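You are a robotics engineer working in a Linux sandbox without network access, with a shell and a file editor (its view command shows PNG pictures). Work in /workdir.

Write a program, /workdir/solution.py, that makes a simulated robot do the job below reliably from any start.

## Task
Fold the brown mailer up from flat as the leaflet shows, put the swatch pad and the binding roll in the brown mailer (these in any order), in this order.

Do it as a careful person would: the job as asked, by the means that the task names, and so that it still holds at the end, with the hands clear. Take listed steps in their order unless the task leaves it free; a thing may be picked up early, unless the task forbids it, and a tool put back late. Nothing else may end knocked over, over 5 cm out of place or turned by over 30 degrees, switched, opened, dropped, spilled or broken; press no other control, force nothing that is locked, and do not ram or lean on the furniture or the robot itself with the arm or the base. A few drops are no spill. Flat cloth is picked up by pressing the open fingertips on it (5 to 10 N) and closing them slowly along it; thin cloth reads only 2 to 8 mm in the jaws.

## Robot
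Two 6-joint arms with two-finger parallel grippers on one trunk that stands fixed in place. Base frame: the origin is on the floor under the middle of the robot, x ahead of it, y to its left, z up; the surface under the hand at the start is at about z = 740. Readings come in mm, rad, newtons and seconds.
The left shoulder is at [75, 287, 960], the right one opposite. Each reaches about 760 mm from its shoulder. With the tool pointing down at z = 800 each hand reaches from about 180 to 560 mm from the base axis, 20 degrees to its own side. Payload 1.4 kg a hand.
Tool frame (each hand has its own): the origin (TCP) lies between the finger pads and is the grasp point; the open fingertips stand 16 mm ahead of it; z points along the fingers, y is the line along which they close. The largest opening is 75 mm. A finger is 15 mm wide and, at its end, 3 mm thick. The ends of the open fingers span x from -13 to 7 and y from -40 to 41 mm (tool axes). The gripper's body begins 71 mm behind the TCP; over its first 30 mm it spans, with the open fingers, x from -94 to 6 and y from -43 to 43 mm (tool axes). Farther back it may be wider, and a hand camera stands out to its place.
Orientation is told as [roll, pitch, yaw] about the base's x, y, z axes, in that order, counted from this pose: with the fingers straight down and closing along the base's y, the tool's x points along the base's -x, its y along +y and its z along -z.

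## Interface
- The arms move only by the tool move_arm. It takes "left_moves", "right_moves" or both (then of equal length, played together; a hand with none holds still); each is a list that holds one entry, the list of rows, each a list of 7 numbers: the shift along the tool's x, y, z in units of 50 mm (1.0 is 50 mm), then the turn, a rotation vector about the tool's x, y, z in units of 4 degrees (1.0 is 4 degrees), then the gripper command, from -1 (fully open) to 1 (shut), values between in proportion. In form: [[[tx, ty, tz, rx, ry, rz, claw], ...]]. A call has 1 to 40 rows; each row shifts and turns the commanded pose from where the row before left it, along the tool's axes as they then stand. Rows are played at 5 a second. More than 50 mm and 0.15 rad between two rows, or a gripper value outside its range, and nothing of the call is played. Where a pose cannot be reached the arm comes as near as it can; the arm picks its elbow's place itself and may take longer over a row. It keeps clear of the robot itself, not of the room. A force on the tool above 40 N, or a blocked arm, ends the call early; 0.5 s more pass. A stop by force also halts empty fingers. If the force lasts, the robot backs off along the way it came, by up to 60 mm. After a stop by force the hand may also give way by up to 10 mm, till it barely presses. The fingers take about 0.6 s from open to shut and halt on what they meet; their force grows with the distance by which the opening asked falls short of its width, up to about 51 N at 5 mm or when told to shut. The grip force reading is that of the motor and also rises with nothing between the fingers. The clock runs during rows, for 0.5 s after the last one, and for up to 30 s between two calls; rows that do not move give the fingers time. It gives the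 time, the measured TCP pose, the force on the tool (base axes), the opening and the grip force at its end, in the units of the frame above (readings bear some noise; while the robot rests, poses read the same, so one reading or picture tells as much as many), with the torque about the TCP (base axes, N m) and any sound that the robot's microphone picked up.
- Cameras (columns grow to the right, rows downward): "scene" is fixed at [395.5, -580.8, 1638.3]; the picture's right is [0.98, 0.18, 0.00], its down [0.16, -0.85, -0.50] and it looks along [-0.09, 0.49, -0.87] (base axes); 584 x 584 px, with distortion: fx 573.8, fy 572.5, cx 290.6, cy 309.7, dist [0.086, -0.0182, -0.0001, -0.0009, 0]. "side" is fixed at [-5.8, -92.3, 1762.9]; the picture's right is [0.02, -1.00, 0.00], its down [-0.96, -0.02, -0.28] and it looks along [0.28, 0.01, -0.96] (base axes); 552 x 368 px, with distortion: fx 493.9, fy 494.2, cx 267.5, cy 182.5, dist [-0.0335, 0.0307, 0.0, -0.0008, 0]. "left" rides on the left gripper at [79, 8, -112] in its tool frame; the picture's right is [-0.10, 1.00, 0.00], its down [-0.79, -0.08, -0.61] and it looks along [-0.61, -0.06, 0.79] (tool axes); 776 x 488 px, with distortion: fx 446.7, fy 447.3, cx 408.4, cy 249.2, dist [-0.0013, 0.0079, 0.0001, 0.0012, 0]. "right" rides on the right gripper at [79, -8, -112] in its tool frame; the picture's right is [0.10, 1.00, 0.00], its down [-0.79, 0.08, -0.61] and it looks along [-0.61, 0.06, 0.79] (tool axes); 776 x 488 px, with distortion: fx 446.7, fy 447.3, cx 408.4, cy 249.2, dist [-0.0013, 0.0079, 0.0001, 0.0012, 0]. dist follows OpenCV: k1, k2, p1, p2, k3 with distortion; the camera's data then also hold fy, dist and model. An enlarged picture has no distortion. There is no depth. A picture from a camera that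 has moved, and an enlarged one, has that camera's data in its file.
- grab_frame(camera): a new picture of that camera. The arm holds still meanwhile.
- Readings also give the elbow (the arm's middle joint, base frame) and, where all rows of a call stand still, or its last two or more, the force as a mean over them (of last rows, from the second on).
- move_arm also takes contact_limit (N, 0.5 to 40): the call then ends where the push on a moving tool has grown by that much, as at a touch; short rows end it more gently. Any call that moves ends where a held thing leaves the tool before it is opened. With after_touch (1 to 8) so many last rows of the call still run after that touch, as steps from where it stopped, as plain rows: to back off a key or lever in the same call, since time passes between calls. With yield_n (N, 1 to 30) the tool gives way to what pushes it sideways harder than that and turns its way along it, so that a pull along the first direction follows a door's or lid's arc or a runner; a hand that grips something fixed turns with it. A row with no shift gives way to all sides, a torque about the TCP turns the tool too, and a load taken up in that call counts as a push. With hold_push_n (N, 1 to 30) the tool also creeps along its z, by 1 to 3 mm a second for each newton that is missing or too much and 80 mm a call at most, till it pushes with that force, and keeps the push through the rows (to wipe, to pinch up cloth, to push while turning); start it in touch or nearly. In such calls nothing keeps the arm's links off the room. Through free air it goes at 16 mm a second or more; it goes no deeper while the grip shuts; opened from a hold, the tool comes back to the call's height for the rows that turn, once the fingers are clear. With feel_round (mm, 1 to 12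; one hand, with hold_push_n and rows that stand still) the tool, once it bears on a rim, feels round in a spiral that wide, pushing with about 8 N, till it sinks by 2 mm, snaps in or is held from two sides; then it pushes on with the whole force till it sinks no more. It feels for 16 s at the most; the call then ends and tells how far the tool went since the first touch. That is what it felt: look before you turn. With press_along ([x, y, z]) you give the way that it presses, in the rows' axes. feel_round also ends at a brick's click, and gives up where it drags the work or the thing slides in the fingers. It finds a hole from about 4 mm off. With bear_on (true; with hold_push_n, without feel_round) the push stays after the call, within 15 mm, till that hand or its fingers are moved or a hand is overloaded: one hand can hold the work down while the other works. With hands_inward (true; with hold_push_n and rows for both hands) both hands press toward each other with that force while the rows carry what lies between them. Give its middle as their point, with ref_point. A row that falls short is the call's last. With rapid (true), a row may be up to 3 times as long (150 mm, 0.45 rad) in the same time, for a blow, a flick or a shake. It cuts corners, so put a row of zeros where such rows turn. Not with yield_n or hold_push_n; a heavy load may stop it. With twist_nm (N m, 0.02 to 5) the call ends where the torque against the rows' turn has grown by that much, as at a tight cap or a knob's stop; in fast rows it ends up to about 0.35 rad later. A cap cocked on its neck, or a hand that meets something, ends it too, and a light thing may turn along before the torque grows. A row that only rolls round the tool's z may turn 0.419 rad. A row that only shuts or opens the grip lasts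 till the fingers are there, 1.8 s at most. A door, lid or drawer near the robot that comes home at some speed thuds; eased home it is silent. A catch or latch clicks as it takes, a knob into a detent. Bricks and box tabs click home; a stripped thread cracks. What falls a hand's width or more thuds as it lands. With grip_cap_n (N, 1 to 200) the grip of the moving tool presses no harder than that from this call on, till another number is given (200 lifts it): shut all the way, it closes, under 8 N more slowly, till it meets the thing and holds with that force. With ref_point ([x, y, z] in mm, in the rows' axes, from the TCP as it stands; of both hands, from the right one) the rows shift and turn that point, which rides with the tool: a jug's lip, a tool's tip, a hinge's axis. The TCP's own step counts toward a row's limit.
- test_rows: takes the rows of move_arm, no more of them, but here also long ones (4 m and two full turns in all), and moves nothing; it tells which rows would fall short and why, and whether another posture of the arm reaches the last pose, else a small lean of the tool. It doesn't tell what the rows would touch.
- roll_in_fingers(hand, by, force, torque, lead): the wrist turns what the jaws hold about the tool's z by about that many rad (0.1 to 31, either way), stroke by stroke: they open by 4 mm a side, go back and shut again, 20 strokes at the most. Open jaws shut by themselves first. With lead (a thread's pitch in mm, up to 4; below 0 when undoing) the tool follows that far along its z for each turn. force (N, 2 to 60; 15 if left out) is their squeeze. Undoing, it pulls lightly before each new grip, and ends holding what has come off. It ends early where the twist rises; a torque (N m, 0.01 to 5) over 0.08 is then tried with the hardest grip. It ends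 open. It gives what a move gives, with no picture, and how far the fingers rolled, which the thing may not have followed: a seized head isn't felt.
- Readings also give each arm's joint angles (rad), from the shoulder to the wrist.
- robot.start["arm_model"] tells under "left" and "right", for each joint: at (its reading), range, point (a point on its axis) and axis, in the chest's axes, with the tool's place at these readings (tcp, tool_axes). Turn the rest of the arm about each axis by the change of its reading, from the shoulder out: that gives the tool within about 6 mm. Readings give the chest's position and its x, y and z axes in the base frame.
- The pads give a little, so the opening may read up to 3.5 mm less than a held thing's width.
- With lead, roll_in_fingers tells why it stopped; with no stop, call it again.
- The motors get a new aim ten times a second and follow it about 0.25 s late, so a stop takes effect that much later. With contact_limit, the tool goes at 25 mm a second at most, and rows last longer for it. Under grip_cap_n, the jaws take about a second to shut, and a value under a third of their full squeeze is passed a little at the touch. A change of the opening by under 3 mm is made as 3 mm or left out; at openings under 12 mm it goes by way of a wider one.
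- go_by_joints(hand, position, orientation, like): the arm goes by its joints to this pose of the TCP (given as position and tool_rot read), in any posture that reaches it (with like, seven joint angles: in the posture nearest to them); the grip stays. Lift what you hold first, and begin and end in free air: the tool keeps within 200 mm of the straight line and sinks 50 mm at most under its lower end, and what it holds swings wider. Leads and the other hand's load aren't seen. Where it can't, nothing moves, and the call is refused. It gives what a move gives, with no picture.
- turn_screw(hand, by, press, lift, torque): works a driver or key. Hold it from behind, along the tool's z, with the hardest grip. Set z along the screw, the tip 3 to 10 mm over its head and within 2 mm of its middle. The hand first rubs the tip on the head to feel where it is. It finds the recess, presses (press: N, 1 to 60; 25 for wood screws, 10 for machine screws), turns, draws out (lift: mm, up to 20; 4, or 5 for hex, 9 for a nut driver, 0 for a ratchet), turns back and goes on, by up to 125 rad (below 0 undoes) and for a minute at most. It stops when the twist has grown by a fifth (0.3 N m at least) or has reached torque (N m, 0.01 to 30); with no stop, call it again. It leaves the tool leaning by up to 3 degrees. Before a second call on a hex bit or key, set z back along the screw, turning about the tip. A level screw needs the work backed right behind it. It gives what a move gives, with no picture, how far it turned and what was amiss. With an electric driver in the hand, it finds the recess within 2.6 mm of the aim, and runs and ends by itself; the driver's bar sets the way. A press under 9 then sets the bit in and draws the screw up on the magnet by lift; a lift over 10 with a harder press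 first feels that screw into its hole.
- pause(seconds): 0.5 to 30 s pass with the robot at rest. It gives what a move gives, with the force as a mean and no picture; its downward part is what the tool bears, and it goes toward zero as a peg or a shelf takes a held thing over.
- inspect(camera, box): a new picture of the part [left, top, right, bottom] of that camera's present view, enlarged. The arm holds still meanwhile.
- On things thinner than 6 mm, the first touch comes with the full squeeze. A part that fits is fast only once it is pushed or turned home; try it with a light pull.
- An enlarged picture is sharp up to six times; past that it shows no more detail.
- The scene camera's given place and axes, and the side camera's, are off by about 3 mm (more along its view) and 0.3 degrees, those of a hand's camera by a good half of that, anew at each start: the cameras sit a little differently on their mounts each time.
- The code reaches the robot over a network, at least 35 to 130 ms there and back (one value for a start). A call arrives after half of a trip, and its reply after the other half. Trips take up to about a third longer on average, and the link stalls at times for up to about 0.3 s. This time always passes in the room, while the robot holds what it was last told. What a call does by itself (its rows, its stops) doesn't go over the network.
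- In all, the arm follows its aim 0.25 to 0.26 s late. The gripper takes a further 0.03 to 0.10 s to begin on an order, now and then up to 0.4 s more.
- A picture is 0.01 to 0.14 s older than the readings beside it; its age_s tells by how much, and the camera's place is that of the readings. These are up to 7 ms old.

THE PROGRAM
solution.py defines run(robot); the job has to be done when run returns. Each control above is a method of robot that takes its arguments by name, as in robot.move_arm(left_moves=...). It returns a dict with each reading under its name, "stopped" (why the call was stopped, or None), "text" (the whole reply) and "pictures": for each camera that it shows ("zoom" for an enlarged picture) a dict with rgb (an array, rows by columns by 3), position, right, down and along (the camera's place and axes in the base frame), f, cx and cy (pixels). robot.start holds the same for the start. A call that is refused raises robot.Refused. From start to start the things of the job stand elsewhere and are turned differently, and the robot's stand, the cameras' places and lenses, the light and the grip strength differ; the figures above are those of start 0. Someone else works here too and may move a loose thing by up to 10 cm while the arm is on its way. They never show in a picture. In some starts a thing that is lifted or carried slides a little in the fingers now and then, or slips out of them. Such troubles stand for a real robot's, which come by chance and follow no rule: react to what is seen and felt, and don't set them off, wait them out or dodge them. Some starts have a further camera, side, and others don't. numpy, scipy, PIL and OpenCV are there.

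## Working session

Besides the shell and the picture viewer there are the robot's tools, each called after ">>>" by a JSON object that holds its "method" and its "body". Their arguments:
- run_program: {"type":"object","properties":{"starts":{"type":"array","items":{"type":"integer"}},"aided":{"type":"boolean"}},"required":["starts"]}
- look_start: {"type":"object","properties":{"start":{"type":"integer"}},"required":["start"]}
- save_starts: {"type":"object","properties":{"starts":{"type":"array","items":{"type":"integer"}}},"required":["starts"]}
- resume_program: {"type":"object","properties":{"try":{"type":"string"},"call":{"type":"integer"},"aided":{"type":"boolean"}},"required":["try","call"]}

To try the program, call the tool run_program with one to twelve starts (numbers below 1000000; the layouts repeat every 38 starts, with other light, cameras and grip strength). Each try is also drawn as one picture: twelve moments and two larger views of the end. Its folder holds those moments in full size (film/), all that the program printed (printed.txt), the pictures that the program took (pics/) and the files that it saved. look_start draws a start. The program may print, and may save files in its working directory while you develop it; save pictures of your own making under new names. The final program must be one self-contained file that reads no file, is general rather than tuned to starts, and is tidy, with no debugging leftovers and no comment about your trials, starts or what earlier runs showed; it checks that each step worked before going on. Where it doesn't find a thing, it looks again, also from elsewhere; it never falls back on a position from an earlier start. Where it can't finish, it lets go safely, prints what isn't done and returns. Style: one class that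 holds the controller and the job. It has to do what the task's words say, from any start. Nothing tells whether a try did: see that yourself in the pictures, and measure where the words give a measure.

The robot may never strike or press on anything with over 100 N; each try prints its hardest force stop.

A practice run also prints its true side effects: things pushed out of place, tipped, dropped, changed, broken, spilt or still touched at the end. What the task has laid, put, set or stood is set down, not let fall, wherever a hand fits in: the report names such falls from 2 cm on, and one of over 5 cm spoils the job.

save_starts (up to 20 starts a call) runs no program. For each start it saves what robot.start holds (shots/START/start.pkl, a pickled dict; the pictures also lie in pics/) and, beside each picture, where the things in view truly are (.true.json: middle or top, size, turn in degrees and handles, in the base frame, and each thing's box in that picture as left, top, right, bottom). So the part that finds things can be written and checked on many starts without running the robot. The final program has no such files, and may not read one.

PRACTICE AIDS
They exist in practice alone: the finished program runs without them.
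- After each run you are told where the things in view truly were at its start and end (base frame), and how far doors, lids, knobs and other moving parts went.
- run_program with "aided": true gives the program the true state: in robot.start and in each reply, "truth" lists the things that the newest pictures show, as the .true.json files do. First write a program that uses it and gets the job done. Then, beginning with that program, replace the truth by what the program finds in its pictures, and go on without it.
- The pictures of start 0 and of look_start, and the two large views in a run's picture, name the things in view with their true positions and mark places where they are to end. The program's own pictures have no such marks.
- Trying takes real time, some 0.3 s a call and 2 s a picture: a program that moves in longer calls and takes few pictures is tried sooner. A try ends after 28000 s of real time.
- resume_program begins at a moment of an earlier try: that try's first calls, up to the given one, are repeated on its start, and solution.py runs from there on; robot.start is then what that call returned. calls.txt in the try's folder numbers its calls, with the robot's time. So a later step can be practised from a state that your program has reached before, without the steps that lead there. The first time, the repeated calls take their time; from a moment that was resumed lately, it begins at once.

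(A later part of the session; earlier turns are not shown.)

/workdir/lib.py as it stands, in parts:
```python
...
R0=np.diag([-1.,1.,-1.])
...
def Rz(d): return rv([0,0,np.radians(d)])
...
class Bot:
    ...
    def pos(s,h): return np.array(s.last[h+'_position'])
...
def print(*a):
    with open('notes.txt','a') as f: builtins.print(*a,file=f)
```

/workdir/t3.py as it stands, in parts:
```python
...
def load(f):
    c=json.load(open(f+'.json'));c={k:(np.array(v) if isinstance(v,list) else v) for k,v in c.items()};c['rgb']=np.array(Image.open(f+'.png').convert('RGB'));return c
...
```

View /workdir/v/a.png

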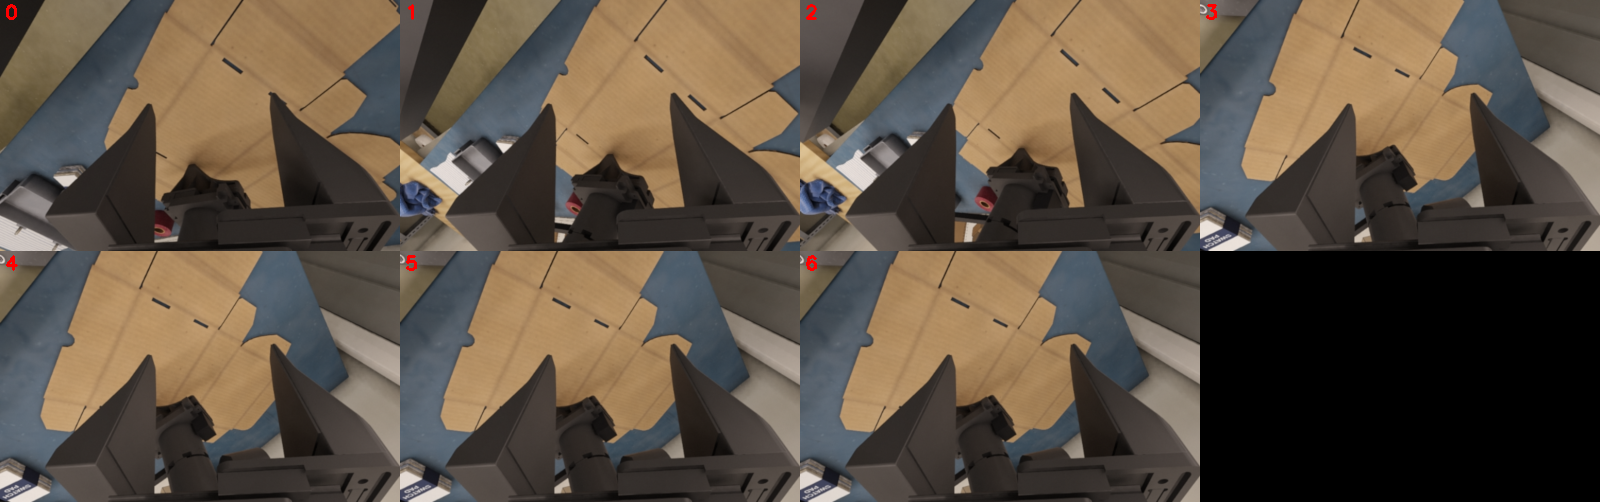

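```bash
cd /workdir; ls; cat lib.py; cat cal.py; cat vis.py; cat e.py; cat mk.sh n.sh sh.py
```

```text
cal.py
caldata.py
e.py
fits.pkl
lib.py
mk.sh
mont.py
n.sh
pics
runs
sh.py
shots
solution.py
start0
t1.py
t2.py
t3.py
t4.py
t5.py
t6.py
v
vis.py
import numpy as np, cv2, pickle
from scipy.spatial.transform import Rotation as Rot
np.set_printoptions(precision=1,suppress=True,linewidth=200)
R0=np.diag([-1.,1.,-1.])
def rpy2R(r): return Rot.from_euler('xyz',r).as_matrix()@R0
def R2rpy(R): return Rot.from_matrix(R@R0).as_euler('xyz')
def rv(v): return Rot.from_rotvec(v).as_matrix()
def Rx(d): return rv([np.radians(d),0,0])
def Ry(d): return rv([0,np.radians(d),0])
def Rz(d): return rv([0,0,np.radians(d)])
def logR(R): return Rot.from_matrix(R).as_rotvec()
A=lambda *a: np.array(a,float)
class Kin:
    def __init__(s,m,chest=(0,0,960.)):
        idx=[0,1,3,4,5,6]
        s.at=np.array(m['at'])[idx]; s.rng=np.array(m['range'])[idx]
        s.pt=np.array(m['point'])[idx]+chest; s.ax=np.array(m['axis'])[idx]
        s.ax/=np.linalg.norm(s.ax,axis=1)[:,None]
        s.tcp=np.array(m['tcp'])+chest
        u,_,vt=np.linalg.svd(np.array(m['tool_axes']).T); s.R=u@vt
        s.K=[np.array([[0,-a[2],a[1]],[a[2],0,-a[0]],[-a[1],a[0],0]]) for a in s.ax]
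        s.K2=[k@k for k in s.K]
    def fk(s,q,full=False):
        R=np.eye(3);t=np.zeros(3);P=[];W=[]
        for i in range(6):
            P.append(R@s.pt[i]+t);W.append(R@s.ax[i])
            d=q[i]-s.at[i]
            r=np.eye(3)+np.sin(d)*s.K[i]+(1-np.cos(d))*s.K2[i]
            t=t+R@(s.pt[i]-r@s.pt[i]);R=R@r
        p=R@s.tcp+t;Rt=R@s.R
        if full: return p,Rt,np.array(P),np.array(W)
        return p,Rt
    def jac(s,q):
        p,R,P,W=s.fk(q,True)
        return p,R,np.vstack([np.cross(W,p-P).T,W.T])
    def ik(s,p,R,q=None,it=40):
        q=(s.at if q is None else q).copy()
        for _ in range(it):
            pp,RR,J=s.jac(q)
            e=np.r_[p-pp,200*cv2.Rodrigues(R@RR.T)[0].ravel()];J[3:]*=200
            if np.linalg.norm(e)<0.05:break
            d=np.linalg.solve(J.T@J+30*np.eye(6),J.T@e)
            q=np.clip(q+d*min(1,0.5/np.abs(d).max()),s.rng[:,0],s.rng[:,1])
        return q,np.linalg.norm(e)
    def margin(s,q): return np.minimum(q-s.rng[:,0],s.rng[:,1]-q).min()
SH={'brown mailer tuck flap':'tk','brown mailer front wall':'F','brown mailer back wall':'B','brown mailer lid':'lid'}
for sd in ['left','right']:
    for n,k in [('outer wall','O'),('wall top','T'),('inner wall','I'),('front ear','fe'),('back ear','be'),('lid wing','w')]:
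        SH[f'brown mailer {sd} {n}']=sd[0].upper()+k
class Bot:
    def __init__(s,robot):
        s.r=robot;s.last=robot.start
        s.p={h:np.array(s.last[h+'_position'],float) for h in ('left','right')}
        s.R={h:rpy2R(s.last[h+'_tool_rot']) for h in ('left','right')}
        s.g={h:s.last[h+'_grip_width'] for h in ('left','right')}
        s.T={};s.log=[];s.upd(s.last)
    def upd(s,r):
        for t in r.get('truth',[]) or []: s.T[t['name']]=t
        if 'left_position' in r: s.last=r
        return r
    def pos(s,h): return np.array(s.last[h+'_position'])
    def rot(s,h): return rpy2R(s.last[h+'_tool_rot'])
    def q(s,h): return np.array(s.last[h+'_joint angles'])[[0,1,3,4,5,6]]
    def F(s,h): return np.array(s.last[h+'_wrist_force'])
    def frame(s):
        t=s.T['brown mailer'];return np.array([t['centre'][0],t['centre'][1],740.]),Rz(t['yaw']+90)
    def angles(s,r=None):
        r=r or s.last
        o=[]
        for t in r.get('truth',[]):
            if t['name']=='brown mailer': o.insert(0,f"M{t['centre']} y{t['yaw']} t{t['tilt']}".replace('.0',''))
            elif 'now' in t: o.append(SH.get(t['name'],t['name'])+'=%g'%(0 if abs(t['now'])<.35 else round(t['now'],1)))
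        return ' '.join(o)
    def path(s,way,v=20,w=0.12):
        """way: list of dict hand->(p,R,g) ; returns list of dict of poses per row"""
        cur={h:(s.p[h],s.R[h],s.g[h]) for h in ('left','right')};out=[]
        for wp in way:
            n=wp.get('n',1);tg={}
            for h in ('left','right'):
                t=wp.get(h) or (None,None,None)
                tg[h]=tuple(cur[h][i] if t[i] is None else t[i] for i in range(3))
                n=max(n,int(np.ceil(np.linalg.norm(tg[h][0]-cur[h][0])/wp.get('v',v)-1e-6)),int(np.ceil(np.linalg.norm(logR(cur[h][1].T@tg[h][1]))/w-1e-6)))
            for k in range(1,n+1):
                f=k/n
                out.append({h:(cur[h][0]+(tg[h][0]-cur[h][0])*f,cur[h][1]@rv(logR(cur[h][1].T@tg[h][1])*f),cur[h][2]+(tg[h][2]-cur[h][2])*f) for h in cur})
            cur=tg
        return out
    def go(s,way,v=20,w=0.12,**kw):
        if isinstance(way,dict): way=[way]
        hands=[h for h in ('left','right') if any(h in x for x in way)]
        rows=s.path(way,v,w)
        for i in range(0,len(rows),40):
            a={}
            for h in hands:
                L=[]
                for x in rows[i:i+40]:
                    p,R,g=x[h]
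                    L.append([float(c) for c in np.r_[s.R[h].T@(p-s.p[h])/50,np.degrees(logR(s.R[h].T@R))/4,np.clip(1-2*g/75,-1,1)]])
                    s.p[h],s.R[h],s.g[h]=p,R,g
                a[h+'_moves']=[L]
            r=s.upd(s.r.move_arm(**a,**kw))
            if r['stopped']:
                print('STOPPED',r['stopped'])
                for h in hands: s.p[h],s.R[h]=s.pos(h),s.rot(h)
                break
            for k in r:
                if 'short' in k: print(k,r[k])
        return r
    def rep(s,tag,hands=('left','right')):
        o=f"[{s.last['clock']:.0f}] {tag}: "
        for h in hands: o+=f"{h[0]} p{s.pos(h)} e{s.pos(h)-s.p[h]} r{np.degrees(logR(s.rot(h)@s.R[h].T))} F{s.F(h)} g{s.last[h+'_grip_width']} | "
        print(o+s.angles())
    def pic(s,cam,box=None):
        r=s.r.grab_frame(camera=cam) if box is None else s.r.inspect(camera=cam,box=[int(b) for b in box])
        s.upd(r)
        p=r['pictures'][cam if box is None else 'zoom']
        s.log.append(dict(cam=cam,pic=p,last={k:v for k,v in s.last.items() if k not in('pictures','text')},truth=r.get('truth')))
        return p
    def zoom(s,cam,pt,size=300):
        c=s.r.start['pictures'].get(cam) or s.cams[cam]
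        u=proj(c,np.array([pt]))[0];d=(pt-c['position'])@c['along'];hw=size/2*c['f']/d
        H,W=c['rgb'].shape[:2];hh=hw*H/W
        u=np.clip(u,[hw,hh],[W-hw,H-hh])
        return s.pic(cam,[u[0]-hw,u[1]-hh,u[0]+hw,u[1]+hh])
    def save(s): pickle.dump(s.log,open('log.pkl','wb'))
def camR(c): return np.array([c['right'],c['down'],c['along']])
def proj(c,P):
    X=(np.asarray(P,float)-c['position'])@camR(c).T
    x,y=X[...,0]/X[...,2],X[...,1]/X[...,2]
    if 'dist' in c:
        k1,k2,p1,p2,k3=c['dist'];r2=x*x+y*y;f=1+k1*r2+k2*r2**2+k3*r2**3
        x,y=x*f+2*p1*x*y+p2*(r2+2*x*x),y*f+p1*(r2+2*y*y)+2*p2*x*y
    return np.stack([c['f']*x+c['cx'],c.get('fy',c['f'])*y+c['cy']],-1)
import builtins
def print(*a):
    with open('notes.txt','a') as f: builtins.print(*a,file=f)
from scipy.optimize import least_squares
SIG=np.r_[[2.5]*6,[1e-3,.05,.1,.5,.5,.1],[.2]*3,[1.5,1.5,2],[.4]*3,[10,6,5],[1e-3,1e-3,1e-3,.3,.2,.2]]
class Model:
    def __init__(s,m,x=None):
        s.K=Kin(m);s.x=np.zeros(30) if x is None else np.array(x);s.q=s.K.at.copy()
    def prep(s,q):
        p,R,PP,W=s.K.fk(q,True);tau=np.zeros(6)
        for x,m,k in [(PP[2],1.0,2),(PP[3],0.8,3),(PP[4],0.4,4),(p+R@A(-44,0,-120),1.0,6)]:
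            d=x-PP[:k];tau[:k]+=-9.81e-3*m*(W[:k,0]*d[:,1]-W[:k,1]*d[:,0])
        return q,tau,p,R
    def true(s,pre,p,R,x=None):
        x=s.x if x is None else x;q,tau,p0,Rn=pre
        p1,R1=s.K.fk(q+(x[:6]+x[6:12]*tau+x[24:30]*np.tanh(tau/.05))/57.3)
        Rb=cv2.Rodrigues(x[18:21]/57.3)[0];o=s.K.pt[0]
        return Rb@(p+p1-p0-o)+o+x[21:24],Rb@R1@Rn.T@R
    def cmd(s,p,R,q=None):
        pc,Rc=p,R;q=s.q if q is None else q
        for _ in range(3):
            q,e=s.K.ik(pc,Rc,q);pt,Rt=s.true(s.prep(q),pc,Rc);pc=pc+p-pt;Rc=R@Rt.T@Rc
        return pc,Rc,q,e
class CBot(Bot):
    """poses given are true ones, in the mailer frame when f=True"""
    def __init__(s,robot,cal,models=None):
        super().__init__(robot);models=models or robot.start['arm_model']
        s.M={h:Model(models[h],cal[h]) for h in cal};s.t={h:s.true(h) for h in cal};s.cams={}
        for h in cal:s.M[h].q=s.q(h)
    def true(s,h): m=s.M[h];return m.true(m.prep(s.q(h)),s.pos(h),s.rot(h))
    def cam(s,h,c):
        p,R=s.pos(h),s.rot(h);pt,Rt=s.true(h);x=s.M[h].x
        return setcam(c,rv(x[12:15]/57.3)@camR(c)@R@Rt.T,pt+Rt@(R.T@(c['position']-p)+x[15:18]))
    def setframe(s,o,M): s.o,s.Mf=o,M
    def mv(s,way,v=20,w=0.12,**kw):
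        """waypoint: hand->(point,R,g[,ref]) in the mailer frame; point is where tool point ref goes"""
        if isinstance(way,dict): way=[way]
        out=[]
        for wp in way:
            tg={};n=wp.get('n',1)
            for h in ('left','right'):
                if h in wp:
                    p,R,g=wp[h][:3];ref=A(*wp[h][3]) if len(wp[h])>3 else A(0,0,16)
                    p0,Ra=s.t[h];R=Ra if R is None else s.Mf@R;a=p0+Ra@ref;p=a if p is None else s.o+s.Mf@np.array(p,float)
                    g0=s.g[h] if not out else [x[h][2] for x in [{h:(0,0,s.g[h])}]+out if h in x][-1]
                    tg[h]=(a,p,Ra,logR(Ra.T@R),g0,g0 if g is None else g,ref)
                    n=max(n,int(np.ceil(np.linalg.norm(p-a)/wp.get('v',v)-1e-6)),int(np.ceil(np.linalg.norm(tg[h][3])/w-1e-6)))
            for k in range(1,n+1):
                row={}
                for h,(a,p,Ra,d,g0,g,ref) in tg.items():
                    R=Ra@rv(d*k/n);pp=a+(p-a)*k/n-R@ref;s.t[h]=pp,R
                    pc,Rc,q,e=s.M[h].cmd(pp,R);s.M[h].q=q
                    if e>2: print('UNREACH',h,pp,round(e,1),np.round(q,2))
                    row[h]=(pc,Rc,g0+(g-g0)*k/n)
                out.append(row)
        r=s.go(out,v=49,w=0.149,**kw)
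        if r['stopped']:
            for h in s.t:s.t[h]=s.true(h)
        return r
    def tip(s,h,ref=(0,0,16)):
        p,R=s.true(h);return s.Mf.T@(p+R@A(*ref)-s.o)
    def rp(s,tag,hands=('left','right'),ref=(0,0,16)):
        o=f"[{s.last['clock']:.0f}] {tag}: "
        for h in hands: o+=f"{h[0]}{s.tip(h,ref)} F{s.Mf.T@s.F(h)} g{s.last[h+'_grip_width']:.0f} | "
        a=s.angles().split(' ');print(o+' '.join(x for x in a if not x.endswith(('=0','=-0'))))
    def shot(s,cam,pt=None,size=300,tag=''):
        if pt is None: s.pic(cam)
        else: s.zoom(cam,s.o+s.Mf@A(*pt),size)
        s.log[-1]['tag']=tag
TH=2.8
def half_outline():
    notch=[(-122+11*np.cos(a),11*np.sin(a)) for a in np.linspace(0,np.pi/2,5)]
    return notch+[(-122,101.4),(-120,101.4),(-117.7,135),(-104,161),(-70,161),(-67,157),(-67,101.4),(-65.4,101.4),(-65.4,162.7),(-62,162.7),
      (-58.7,225),(-47,225),(-45.5,228),(-23.5,228),(-22,225),(22,225),(23.5,228),(45.5,228),(47,225),(58.7,225),(62,162.7),(65.4,162.7),(65.4,101.4),(67,101.4),(67,157),(70,161),(104,161),(117.7,135),
      (120,101.4),(123.3,101.4),(123.3,93),(126,93),(129,104),(138,117),(155,129.5),(178,142),(223,142),(240,93),(247,93),(247,88),(278,88),(288,85),(295.5,77),(299,65),(299,0)]
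def samples(poly,step=5,closed=False):
    poly=np.array(poly,float);P=[];N=[];I=[]
    for i,(a,b) in enumerate(zip(poly[:-1],poly[1:])):
        L=np.linalg.norm(b-a)
        if L<8: continue
        t=(b-a)/L;n=int(max(1,(L-4)//step))
        for f in (np.arange(n)+.5)/n: P.append(a+t*(2+f*(L-4)));N.append((-t[1],t[0]));I.append(i)
    return np.array(P),np.array(N),np.array(I)
def template():
    P,N,I=samples(half_outline())
    keep=~((np.abs(np.abs(P[:,0])-66.2)<1.5)&(P[:,1]>100))&(P[:,1]>12)|(P[:,0]>290)|(P[:,1]>200)
    P,N,I=P[keep],N[keep],I[keep]
    m=A(1,-1);P=np.vstack([P,P*m]);N=np.vstack([N,N*m]);I=np.r_[I,I]
    return np.c_[P,np.full(len(P),TH)],np.c_[N,np.zeros(len(P))],I
def cardness(rgb):
    f=cv2.GaussianBlur(rgb.astype(np.float32),(0,0),0.8);r,g,b=f[...,0],f[...,1],f[...,2]
    return ((r-b>0.13*r)&(r>90)&(g>0.68*r)&(g<0.93*r)).astype(np.float32)
def samp(im,uv): 
    uv=uv.astype(np.float32)
    return cv2.remap(im,uv[...,0],uv[...,1],cv2.INTER_LINEAR,borderMode=cv2.BORDER_REPLICATE)
def setcam(c,Rc,t):
    c=dict(c);c['position']=t;c['right'],c['down'],c['along']=Rc;return c
def fit_cam(c,P,N,dbg=None):
    H,W=c['rgb'].shape[:2];card=cardness(c['rgb']);red=cv2.GaussianBlur(c['rgb'][...,0].astype(np.float32),(0,0),0.7)
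    mx=c['rgb'].max(2).astype(int);mn=c['rgb'].min(2).astype(int)
    dark=cv2.morphologyEx(((np.abs(c["rgb"][...,2].astype(int)-c["rgb"][...,0])<0.12*mx+4)&(mx<110)).astype('uint8'),cv2.MORPH_OPEN,np.ones((7,7)));dark=cv2.dilate(dark,np.ones((9,9))).astype(np.float32)
    Rc,t=camR(c),c['position'].copy()
    sc=cv2.GaussianBlur((card-0.5)*(1-dark),(0,0),4);sc=np.pad(sc,1)
    best=-1e9
    for step in (1.5,0.5):
        R1=Rc
        g=np.arange(-5,6)*step if step>1 else np.arange(-3,4)*step
        for a in g[::1]:
            for b_ in g:
                for r in g[::2] if step>1 else g:
                    Rr=Rx(a)@Ry(b_)@Rz(r)@R1;cc=setcam(c,Rr,t)
                    v=samp(sc,proj(cc,np.stack([P[::2]-5*N[::2],P[::2]+5*N[::2]]))+1);s=v[0].sum()-v[1].sum()
                    if s>best:best,Rc=s,Rr
    for rng in (25,18,12,8,5,3,3):
        cc=setcam(c,Rc,t);uv=proj(cc,P);T=np.cross(N,[0,0,1]);tt=proj(cc,P+T)-uv;n=tt[:,::-1]*[1,-1];n/=np.linalg.norm(n,axis=1)[:,None]
        n*=np.sign(((proj(cc,P+N)-uv)*n).sum(1))[:,None]
        k=np.arange(-rng-3,rng+3.1,.5);S=uv[:,None]+n[:,None]*k[None,:,None]
        r=samp(red,S);cd=samp(card,S);g=(r[:,4:-8]-r[:,8:-4])*cd[:,:-12];kk=k[6:-6]
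        j=np.argmax(g,1);ii=np.arange(len(P));j=np.clip(j,1,g.shape[1]-2)
        a,b_,c_=g[ii,j-1],g[ii,j],g[ii,j+1];off=kk[j]+0.5*np.clip((a-c_)/(2*(a-2*b_+c_)-1e-6),-1,1)
        e=uv+n*off[:,None];ok=(b_>18)&(samp(dark,e[None])[0]<.5)&(e>3).all(1)&(e<[W-4,H-4]).all(1)&((P-t)@Rc[2]>50)
        for it in range(3):
            f=lambda x:((proj(setcam(c,rv(x[:3]/300)@Rc,t+x[3:]),P[ok])-e[ok])*n[ok]).sum(1)
            r0=f(np.zeros(6));J=np.array([f(x*.1)-r0 for x in np.eye(6)]).T/.1
            w=1/(1+(r0/(rng/5))**2);Hs=(J.T*w)@J+np.eye(6)*0.02*rng/3;x=-np.linalg.solve(Hs,(J.T*w)@r0)
            Rc,t=rv(x[:3]/300)@Rc,t+x[3:]
    cc=setcam(c,Rc,t)
    return cc,e,n,ok,r0,Hs
def run(robot):
    c=CAL[30];b=CBot(robot,{h:c[h] for h in('left','right')},c['models']);b.setframe(A(*c['o']),np.array(c['M']))
    b.mv([{'right':((20,-80,150),Rz(60)@R0,0),'left':((-60,150,150),R0,0)},{'right':((20,-80,15),None,0)},{'right':((20,-80,-18),None,0),'v':5}],v=35)
    g=75;ref=(0,-g/2,16);RL=Rz(-90)@R0;V=60
    def ang(n='front wall'): return b.T['brown mailer '+n]['now']
    def arc(a,r): return (-64-r*np.cos(np.radians(a)),V,1.4+r*np.sin(np.radians(a))-1.4)
    for top in (25,50):
        b.mv([{'left':((-128,V,70),Ry(-10)@RL,g,ref)},{'left':((-125,V,8),None,g,ref)},{'left':((-124.5,V,-1.5),None,g,ref),'v':3}]);b.rp('down',['left'],ref)
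        if ang()>4: break
        b.mv({'left':((-114,V,-1),None,g,ref)},v=2);b.rp('push',['left'],ref)
        for a in range(5,top+1,10 if top<30 else 15):
            b.mv({'left':(arc(a,50),Ry(-10+a*.6)@RL,g,ref)},v=2);b.rp(f'a{a}',['left'],ref)
        b.shot('left')
        b.mv({'left':(arc(top,75),None,g,ref)},v=5);b.rp('rel',['left'],ref)
        b.upd(robot.pause(seconds=3));b.rp('wait',['left'],ref)
    b.shot('left')
    b.mv([{'left':((-135,V,70),Ry(-35)@RL,g,ref)},{'left':((-130,V,0.5),None,g,ref),'v':8}]);b.rp('down',['left'],ref)
    b.mv([{'left':((-115,V,1),None,g,ref),'v':3},{'left':(arc(20,48),None,g,ref),'v':3}]);b.rp('under',['left'],ref)
    for top in (70,90,110,130):
        b.mv([{'left':(arc(a,45),Ry(-35)@RL,g,ref)} for a in range(30,top+1,10)],v=8);b.rp(f'a{top}',['left'],ref)
        b.mv([{'left':(arc(a,45),None,g,ref)} for a in range(top-10,9,-10)],v=8);b.rp(f'back',['left'],ref)
        b.shot('left')
    b.upd(robot.pause(seconds=10));b.rp('wait',['left'])
    b.upd(robot.pause(seconds=30));b.rp('wait',['left'])
    b.save()
#!/bin/bash
cat "$@" > /workdir/solution.py
#!/bin/bash
d=$(ls -d /workdir/runs/* | sort -V | tail -1); [ -n "$1" ] && d=$(ls -d /workdir/runs/$1_*); echo $d; cut -c1-${W:-250} $d/notes.txt
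import sys,glob,pickle
from mont import *
def last(): return sorted(glob.glob('runs/*'),key=lambda s:int(s.split('/')[1].split('_')[0]))[-1]
if __name__=='__main__':
    import argparse
    p=argparse.ArgumentParser();p.add_argument('-r',default=None);p.add_argument('-c',default='');p.add_argument('-i',default=':');p.add_argument('-n',type=int,default=4);p.add_argument('-w',type=int,default=400)
    a=p.parse_args();d=glob.glob(f'runs/{int(a.r):03d}_*')[0] if a.r else last()
    L=pickle.load(open(d+'/log.pkl','rb'))
    ids=[i for i,x in enumerate(L) if not a.c or x['cam'] in a.c.split(',')]
    if ':' in a.i: ids=ids[slice(*[int(x) if x else None for x in a.i.split(':')])]
    else: ids=[int(x) for x in a.i.split(',')]
    ims=[L[i]['pic']['rgb'] for i in ids]
    ims=[cv2.resize(m,(a.w,int(a.w*m.shape[0]/m.shape[1])),interpolation=cv2.INTER_AREA) for m in ims]
    Image.fromarray(mont(ims,a.n,None,[f"{i} {L[i].get('tag','')}" for i in ids])).save('v/a.png');print(d,ids)
```

```bash
cd /workdir; ls runs; ls runs/012*; ./n.sh; cat runs/012*/calls.txt | head -60; cat runs/012*/printed.txt | head
```

```text
003_start10
004_start6
005_start6
006_start6
007_start30
007_start6
008_start30
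009_start30
010_start30
011_start30
012_start30
calls.txt
film
film.png
log.pkl
notes.txt
pics
printed.txt
solution.py
/workdir/runs/012_start30
[8] down: l[-98.3  83.1 106.4] F[-0.5  1.1 -0.1] g48 | M[376, 54, 741] y-74 t0
[10] push: l[-90.1  90.3 105.5] F[-0.1 -1.4  0.1] g75 | M[376, 54, 741] y-74 t0
[11] a5: l[-88.5  91.2 109.9] F[ 0.2 -0.1 -1.2] g75 | M[376, 54, 741] y-74 t0
[13] a15: l[-86.9  91.9 118.5] F[ 0.5  0.3 -0.2] g75 | M[376, 54, 741] y-74 t0
[14] a25: l[-84.2  93.8 127.6] F[-0.4 -0.4  0.6] g75 | M[376, 54, 741] y-74 t0
[16] rel: l[-101.6   81.1  139. ] F[ 1.  -1.6 -0.9] g75 | M[376, 54, 741] y-74 t0
[20] wait: l[-101.6   81.1  139. ] F[ 1.7 -0.5 -0.9] g75 | M[376, 54, 741] y-74 t0
[22] down: l[-97.2  82.5 109.7] F[-1.1  0.7  0.3] g75 | M[376, 54, 741] y-74 t0
[24] push: l[-89.5  90.6 109.4] F[-0.4 -0.1  0. ] g75 | M[376, 54, 741] y-74 t0
[25] a5: l[-88.9  91.2 114.3] F[ 1.1 -0.9  0. ] g75 | M[376, 54, 741] y-74 t0
[27] a20: l[-85.4  93.8 127.2] F[-1.   0.2 -0.7] g75 | M[376, 54, 741] y-74 t0
[29] a35: l[-80.5  98.5 138.4] F[-1.   0.6  0.5] g75 | M[376, 54, 741] y-74 t0
[31] a50: l[-74.6 104.2 146.8] F[-1.7  0.1 -0.4] g75 | M[376, 54, 741] y-74 t0
[33] rel: l[-86.4  95.2 166.7] F[-0.1  0.2 -1. ] g75 | M[376, 54, 741] y-74 t0
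[37] wait: l[-86.2  95.  166.7] F[ 0.5 -0.9 -0.4] g75 | M[376, 54, 741] y-74 t0
[39] down: l[-99.5  83.6 179.1] F[-0.3  1.8 -1.2] g75 | M[376, 54, 741] y-74 t0
[42] under: l[-80.7  98.4 189.2] F[ 0.9 -2.   1.5] g75 | M[376, 54, 741] y-74 t0
[44] a70: l[-52.5 121.  207. ] F[ 0.6 -1.3  0. ] g75 | M[376, 54, 741] y-74 t0
[46] back: l[-81.2  98.  181.7] F[ 0.1 -1.   1.3] g75 | M[376, 54, 741] y-74 t0
[48] a90: l[-40.5 131.  205.6] F[-1.2  0.2  0.1] g75 | M[376, 54, 741] y-74 t0
[50] back: l[-80.8  99.2 182.2] F[ 0.2  0.2 -0.2] g75 | M[376, 54, 741] y-74 t0
[53] a110: l[-29.4 142.5 199.7] F[-1.1  1.6 -0.9] g75 | M[376, 54, 741] y-74 t0
[56] back: l[-80.2  98.4 181.2] F[ 0.6 -1.5 -0.5] g75 | M[376, 54, 741] y-74 t0
[59] a130: l[-19.8 149.4 188.7] F[ 0.  -0.6  0.2] g75 | M[376, 54, 741] y-74 t0
[62] back: l[-79.6  98.9 181.5] F[-0.1  0.4  1.1] g75 | M[376, 54, 741] y-74 t0
[73] wait: l[-52.9 121.6 194.6] F[0.3 0.7 0.9] g75 | M[376, 54, 741] y-74 t0
[103] wait: l[-53.  121.6 194.3] F[0.2 1.2 0.1] g75 | M[376, 54, 741] y-74 t0
1 5.4 s move_arm
2 7.9 s move_arm
3 9.7 s move_arm
4 10.9 s move_arm
5 12.6 s move_arm
6 14.2 s move_arm
7 14.3 s grab_frame
8 15.9 s move_arm
9 19.5 s pause
10 22.3 s move_arm
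11 24.1 s move_arm
12 25.4 s move_arm
13 27.4 s move_arm
14 29.4 s move_arm
15 31.4 s move_arm
16 31.5 s grab_frame
17 33.1 s move_arm
18 36.7 s pause
19 36.8 s grab_frame
20 38.9 s move_arm
21 41.9 s move_arm
22 43.8 s move_arm
23 45.6 s move_arm
24 45.7 s grab_frame
25 48.0 s move_arm
26 50.2 s move_arm
27 50.3 s grab_frame
28 53.1 s move_arm
29 55.8 s move_arm
30 55.9 s grab_frame
31 59.0 s move_arm
32 62.0 s move_arm
33 62.1 s grab_frame
34 72.7 s pause
35 103.3 s pause
```

View /workdir/start0/pics/000_scene.png

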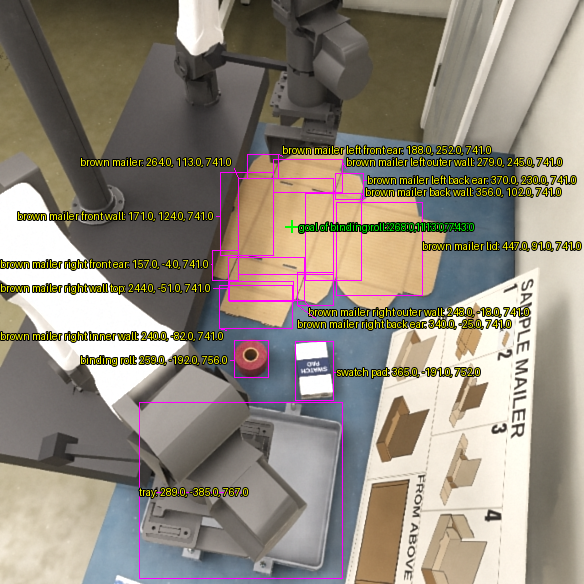

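View /workdir/runs/012_start30/film.png

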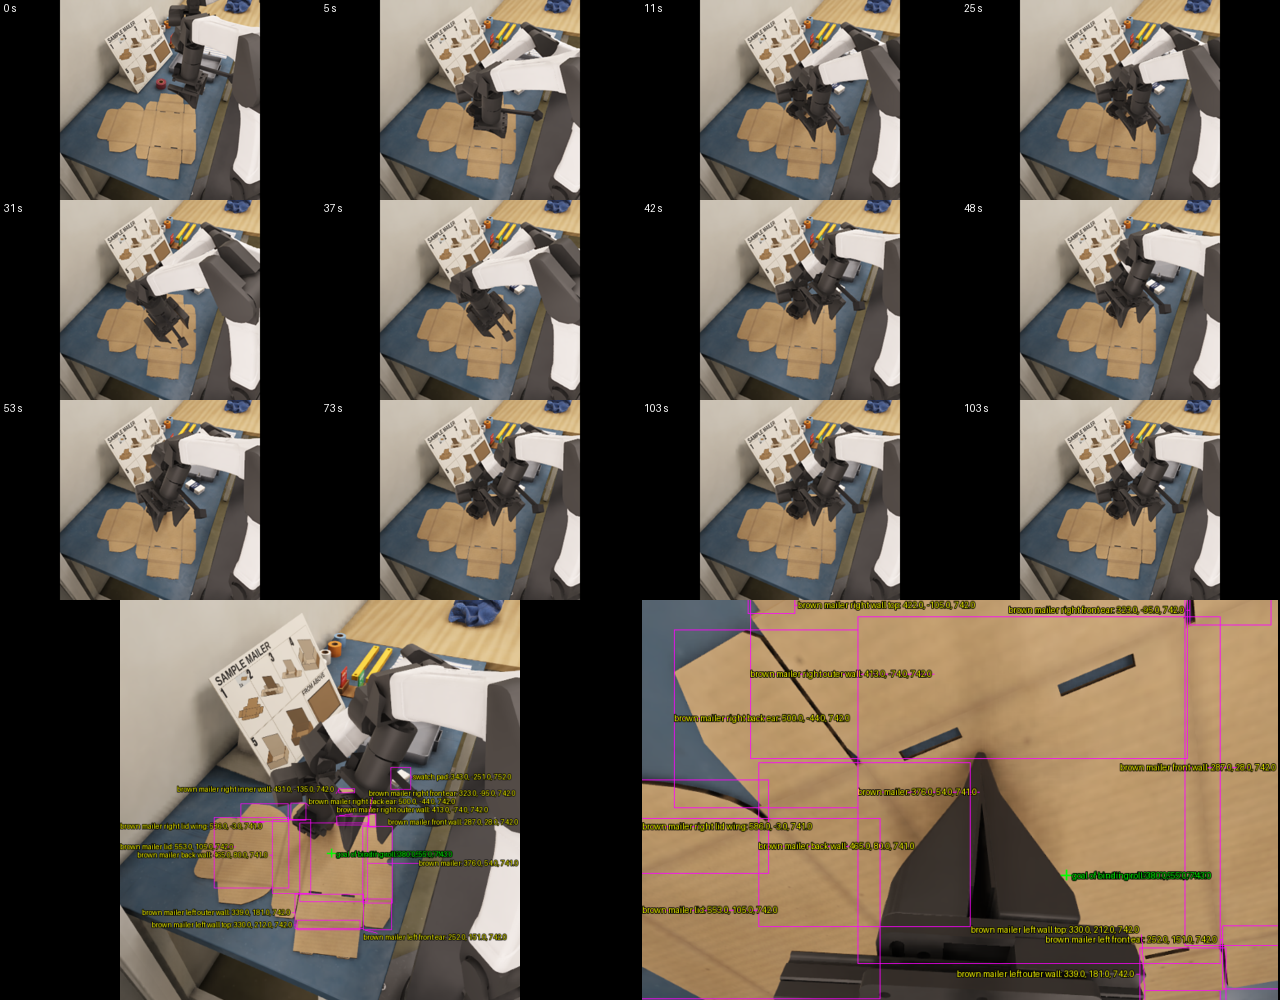

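```bash
cd /workdir; python3 - <<'E'
import pickle,numpy as np
s=pickle.load(open('shots/30/start.pkl','rb'))
m=s['arm_model']['left'];print(np.round(m['range'],2).tolist());print(np.round(m['point']).tolist());print(np.round(m['axis'],2).tolist());print(m['at'],m['tcp'])
print([k for k in s]);print(s['text'][:1500])
E
python3 - <<'E'
import re
s=open('/workdir/lib.py').read()
s=s.replace("""            for k in r:
                if 'short' in k: print(k,r[k])
""","""            if any(np.linalg.norm(s.pos(h)-s.p[h])>25 for h in hands): print('FAR',[k for k in r],r['text'][:900])
""")
open('/workdir/lib.py','w').write(s)
s=open('/workdir/e.py').read()
s=s.replace("Rz(60)@R0","Rz(-20)@R0").replace("(20,-80,","(30,-85,").replace("V=60","V=75")
open('/workdir/e.py','w').write(s)
E
./mk.sh lib.py vis.py cal.py caldata.py e.py
```

```text
[[-2.58, 3.02], [-1.54, 2.06], [0.0, 0.0], [0.03, 3.05], [-1.54, 1.54], [0.03, 3.11], [-2.06, 2.06]]
[[60.0, 300.0, -41.0], [74.0, 286.0, 0.0], [74.0, 286.0, 0.0], [128.0, 234.0, 253.0], [311.0, 60.0, 256.0], [339.0, 33.0, 183.0], [311.0, 60.0, 147.0]]
[[0.0, 0.0, -1.0], [0.69, 0.72, 0.0], [0.0, 0.0, 0.0], [0.69, 0.72, 0.0], [0.69, 0.72, 0.0], [0.72, -0.69, 0.0], [0.0, 0.01, 1.0]]
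[0.76358, 0.28693, 0.0, 1.51128, 1.34024, 1.56608, 0.76166] [266.7, 59.1, 16.2]
['stopped', 'text', 'clock', 'left_position', 'left_tool_rot', 'left_wrist_force', 'left_moment', 'left_grip_width', 'left_finger_force', 'left_joint angles', 'left_elbow', 'right_position', 'right_tool_rot', 'right_wrist_force', 'right_moment', 'right_grip_width', 'right_finger_force', 'right_joint angles', 'right_elbow', 'chest position', 'chest axes', 'pictures', 'arm_model']
clock: 0.0
left_position: [266.7, 59.2, 976.2]
left_tool_rot: [-0.005, 0.0, -0.002]
left_wrist_force: [0.0, -0.7, 0.4]
left_moment: [0.0, 0.01, 0.02]
left_grip_width: 75.1
left_finger_force: 0.0
left_joint angles: [0.763, 0.286, 0.0, 1.511, 1.34, 1.566, 0.761]
left_elbow: [128.0, 234.1, 1212.9]
right_position: [337.9, -204.5, 951.9]
right_tool_rot: [0.005, -0.003, 0.002]
right_wrist_force: [-0.1, -0.1, -0.5]
right_moment: [0.0, -0.01, -0.02]
right_grip_width: 75.1
right_finger_force: 0.0
right_joint angles: [0.286, 0.244, 0.0, 1.662, 1.232, 1.567, 0.284]
right_elbow: [140.9, -276.0, 1215.7]
chest position: [-0.1, -0.2, 960.1]
chest axes: [[1.0, 0.0, 0.0], [0.0, 1.0, 0.0], [0.0, 0.0, 1.0]]
```

>>> {"method": "run_program", "body": {"starts": [30], "aided": true}}

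```text
start 30: the program ran to its end; ended at 106 s after 35 calls; force stops 1, the hardest at 53 N; side effects: mailer is still touched; picture: runs/013_start30/film.png
truly, at the start (base frame, mm): brown mailer middle [376.0, 54.0, 741.0], turned -74.0 degrees; swatch pad middle [343.0, -251.0, 752.0], turned 157.0 degrees; brown mailer inside top [379.0, 55.0, 743.0], turned -74.0 degrees; binding roll middle [516.0, -200.0, 756.0], turned 172.0 degrees; brown mailer front wall middle [287.0, 28.0, 741.0], turned to 0.0 degrees (shut 90.0, open 0.0); brown mailer right front ear middle [323.0, -95.0, 741.0], turned to -0.0 degrees (shut 90.0, open 0.0); brown mailer right inner wall middle [430.0, -135.0, 741.0], turned to 0.0 degrees (shut 90.0, open 0.0); brown mailer right wall top middle [422.0, -104.0, 741.0], turned to 0.0 degrees (shut 90.0, open 0.0); brown mailer left front ear middle [252.0, 152.0, 741.0], turned to -0.0 degrees (shut 90.0, open 0.0); brown mailer right outer wall middle [413.0, -73.0, 741.0], turned to 0.0 degrees (shut 90.0, open 0.0); brown mailer left outer wall middle [339.0, 181.0, 741.0], turned to 0.0 degrees (shut 90.0, open 0.0); brown mailer left wall top middle [330.0, 212.0, 741.0], turned to 0.0 degrees (shut 90.0, open 0.0); brown mailer left inner wall middle [321.0, 243.0, 741.0], turned to 0.0 degrees (shut 90.0, open 0.0); brown mailer back wall middle [465.0, 80.0, 741.0], turned to -0.0 degrees (shut 90.0, open 0.0); tray middle [389.0, -435.0, 767.0], turned -90.0 degrees; brown mailer right back ear middle [500.0, -44.0, 741.0], turned to 0.0 degrees (shut 90.0, open 0.0)
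truly, at the end (base frame, mm): brown mailer middle [376.0, 55.0, 741.0], turned -74.0 degrees; swatch pad middle [343.0, -251.0, 752.0], turned 157.0 degrees; brown mailer inside top [380.0, 56.0, 743.0], turned -74.0 degrees; binding roll middle [516.0, -200.0, 756.0], turned 172.0 degrees; brown mailer right outer wall middle [412.0, -73.0, 741.0], turned to 0.0 degrees (shut 90.0, open 0.0); brown mailer left front ear middle [253.0, 154.0, 742.0], turned to 0.1 degrees (shut 90.0, open 0.0); brown mailer right back ear middle [499.0, -44.0, 742.0], turned to 0.0 degrees (shut 90.0, open 0.0); brown mailer right wall top middle [420.0, -104.0, 742.0], turned to -0.0 degrees (shut 90.0, open 0.0); brown mailer front wall middle [287.0, 30.0, 742.0], turned to -0.0 degrees (shut 90.0, open 0.0); brown mailer back wall middle [466.0, 80.0, 741.0], turned to 0.0 degrees (shut 90.0, open 0.0); brown mailer left outer wall middle [340.0, 182.0, 742.0], turned to -0.0 degrees (shut 90.0, open 0.0); brown mailer right inner wall middle [429.0, -135.0, 742.0], turned to -0.0 degrees (shut 90.0, open 0.0); brown mailer right front ear middle [322.0, -94.0, 742.0], turned to 0.0 degrees (shut 90.0, open 0.0); brown mailer left wall top middle [331.0, 214.0, 742.0], turned to -0.0 degrees (shut 90.0, open 0.0); brown mailer left inner wall middle [323.0, 244.0, 742.0], turned to -0.0 degrees (shut 90.0, open 0.0); brown mailer right lid wing middle [586.0, -4.0, 741.0], turned to 0.0 degrees (shut 90.0, open 0.0)
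truly, parts that move: brown mailer front wall turns from 90 (shut) to 0 (open) degrees: 0 at the start, 0 to 1.4 on the way, -0 at the end; brown mailer right front ear turns from 90 (shut) to 0 (open) degrees: -0 at the start, -0 to -0 on the way, 0 at the end; brown mailer right inner wall turns from 90 (shut) to 0 (open) degrees: 0 at the start, 0 to 0 on the way, -0 at the end; brown mailer right wall top turns from 90 (shut) to 0 (open) degrees: 0 at the start, 0 to 0 on the way, -0 at the end; brown mailer left front ear turns from 90 (shut) to 0 (open) degrees: -0 at the start, -0 to 0.1 on the way, 0.1 at the end; brown mailer right outer wall turns from 90 (shut) to 0 (open) degrees: 0 at the start, 0 to 0 on the way, 0 at the end; brown mailer left outer wall turns from 90 (shut) to 0 (open) degrees: 0 at the start, 0 to 0 on the way, -0 at the end; brown mailer left wall top turns from 90 (shut) to 0 (open) degrees: 0 at the start, 0 to 0 on the way, -0 at the end
```

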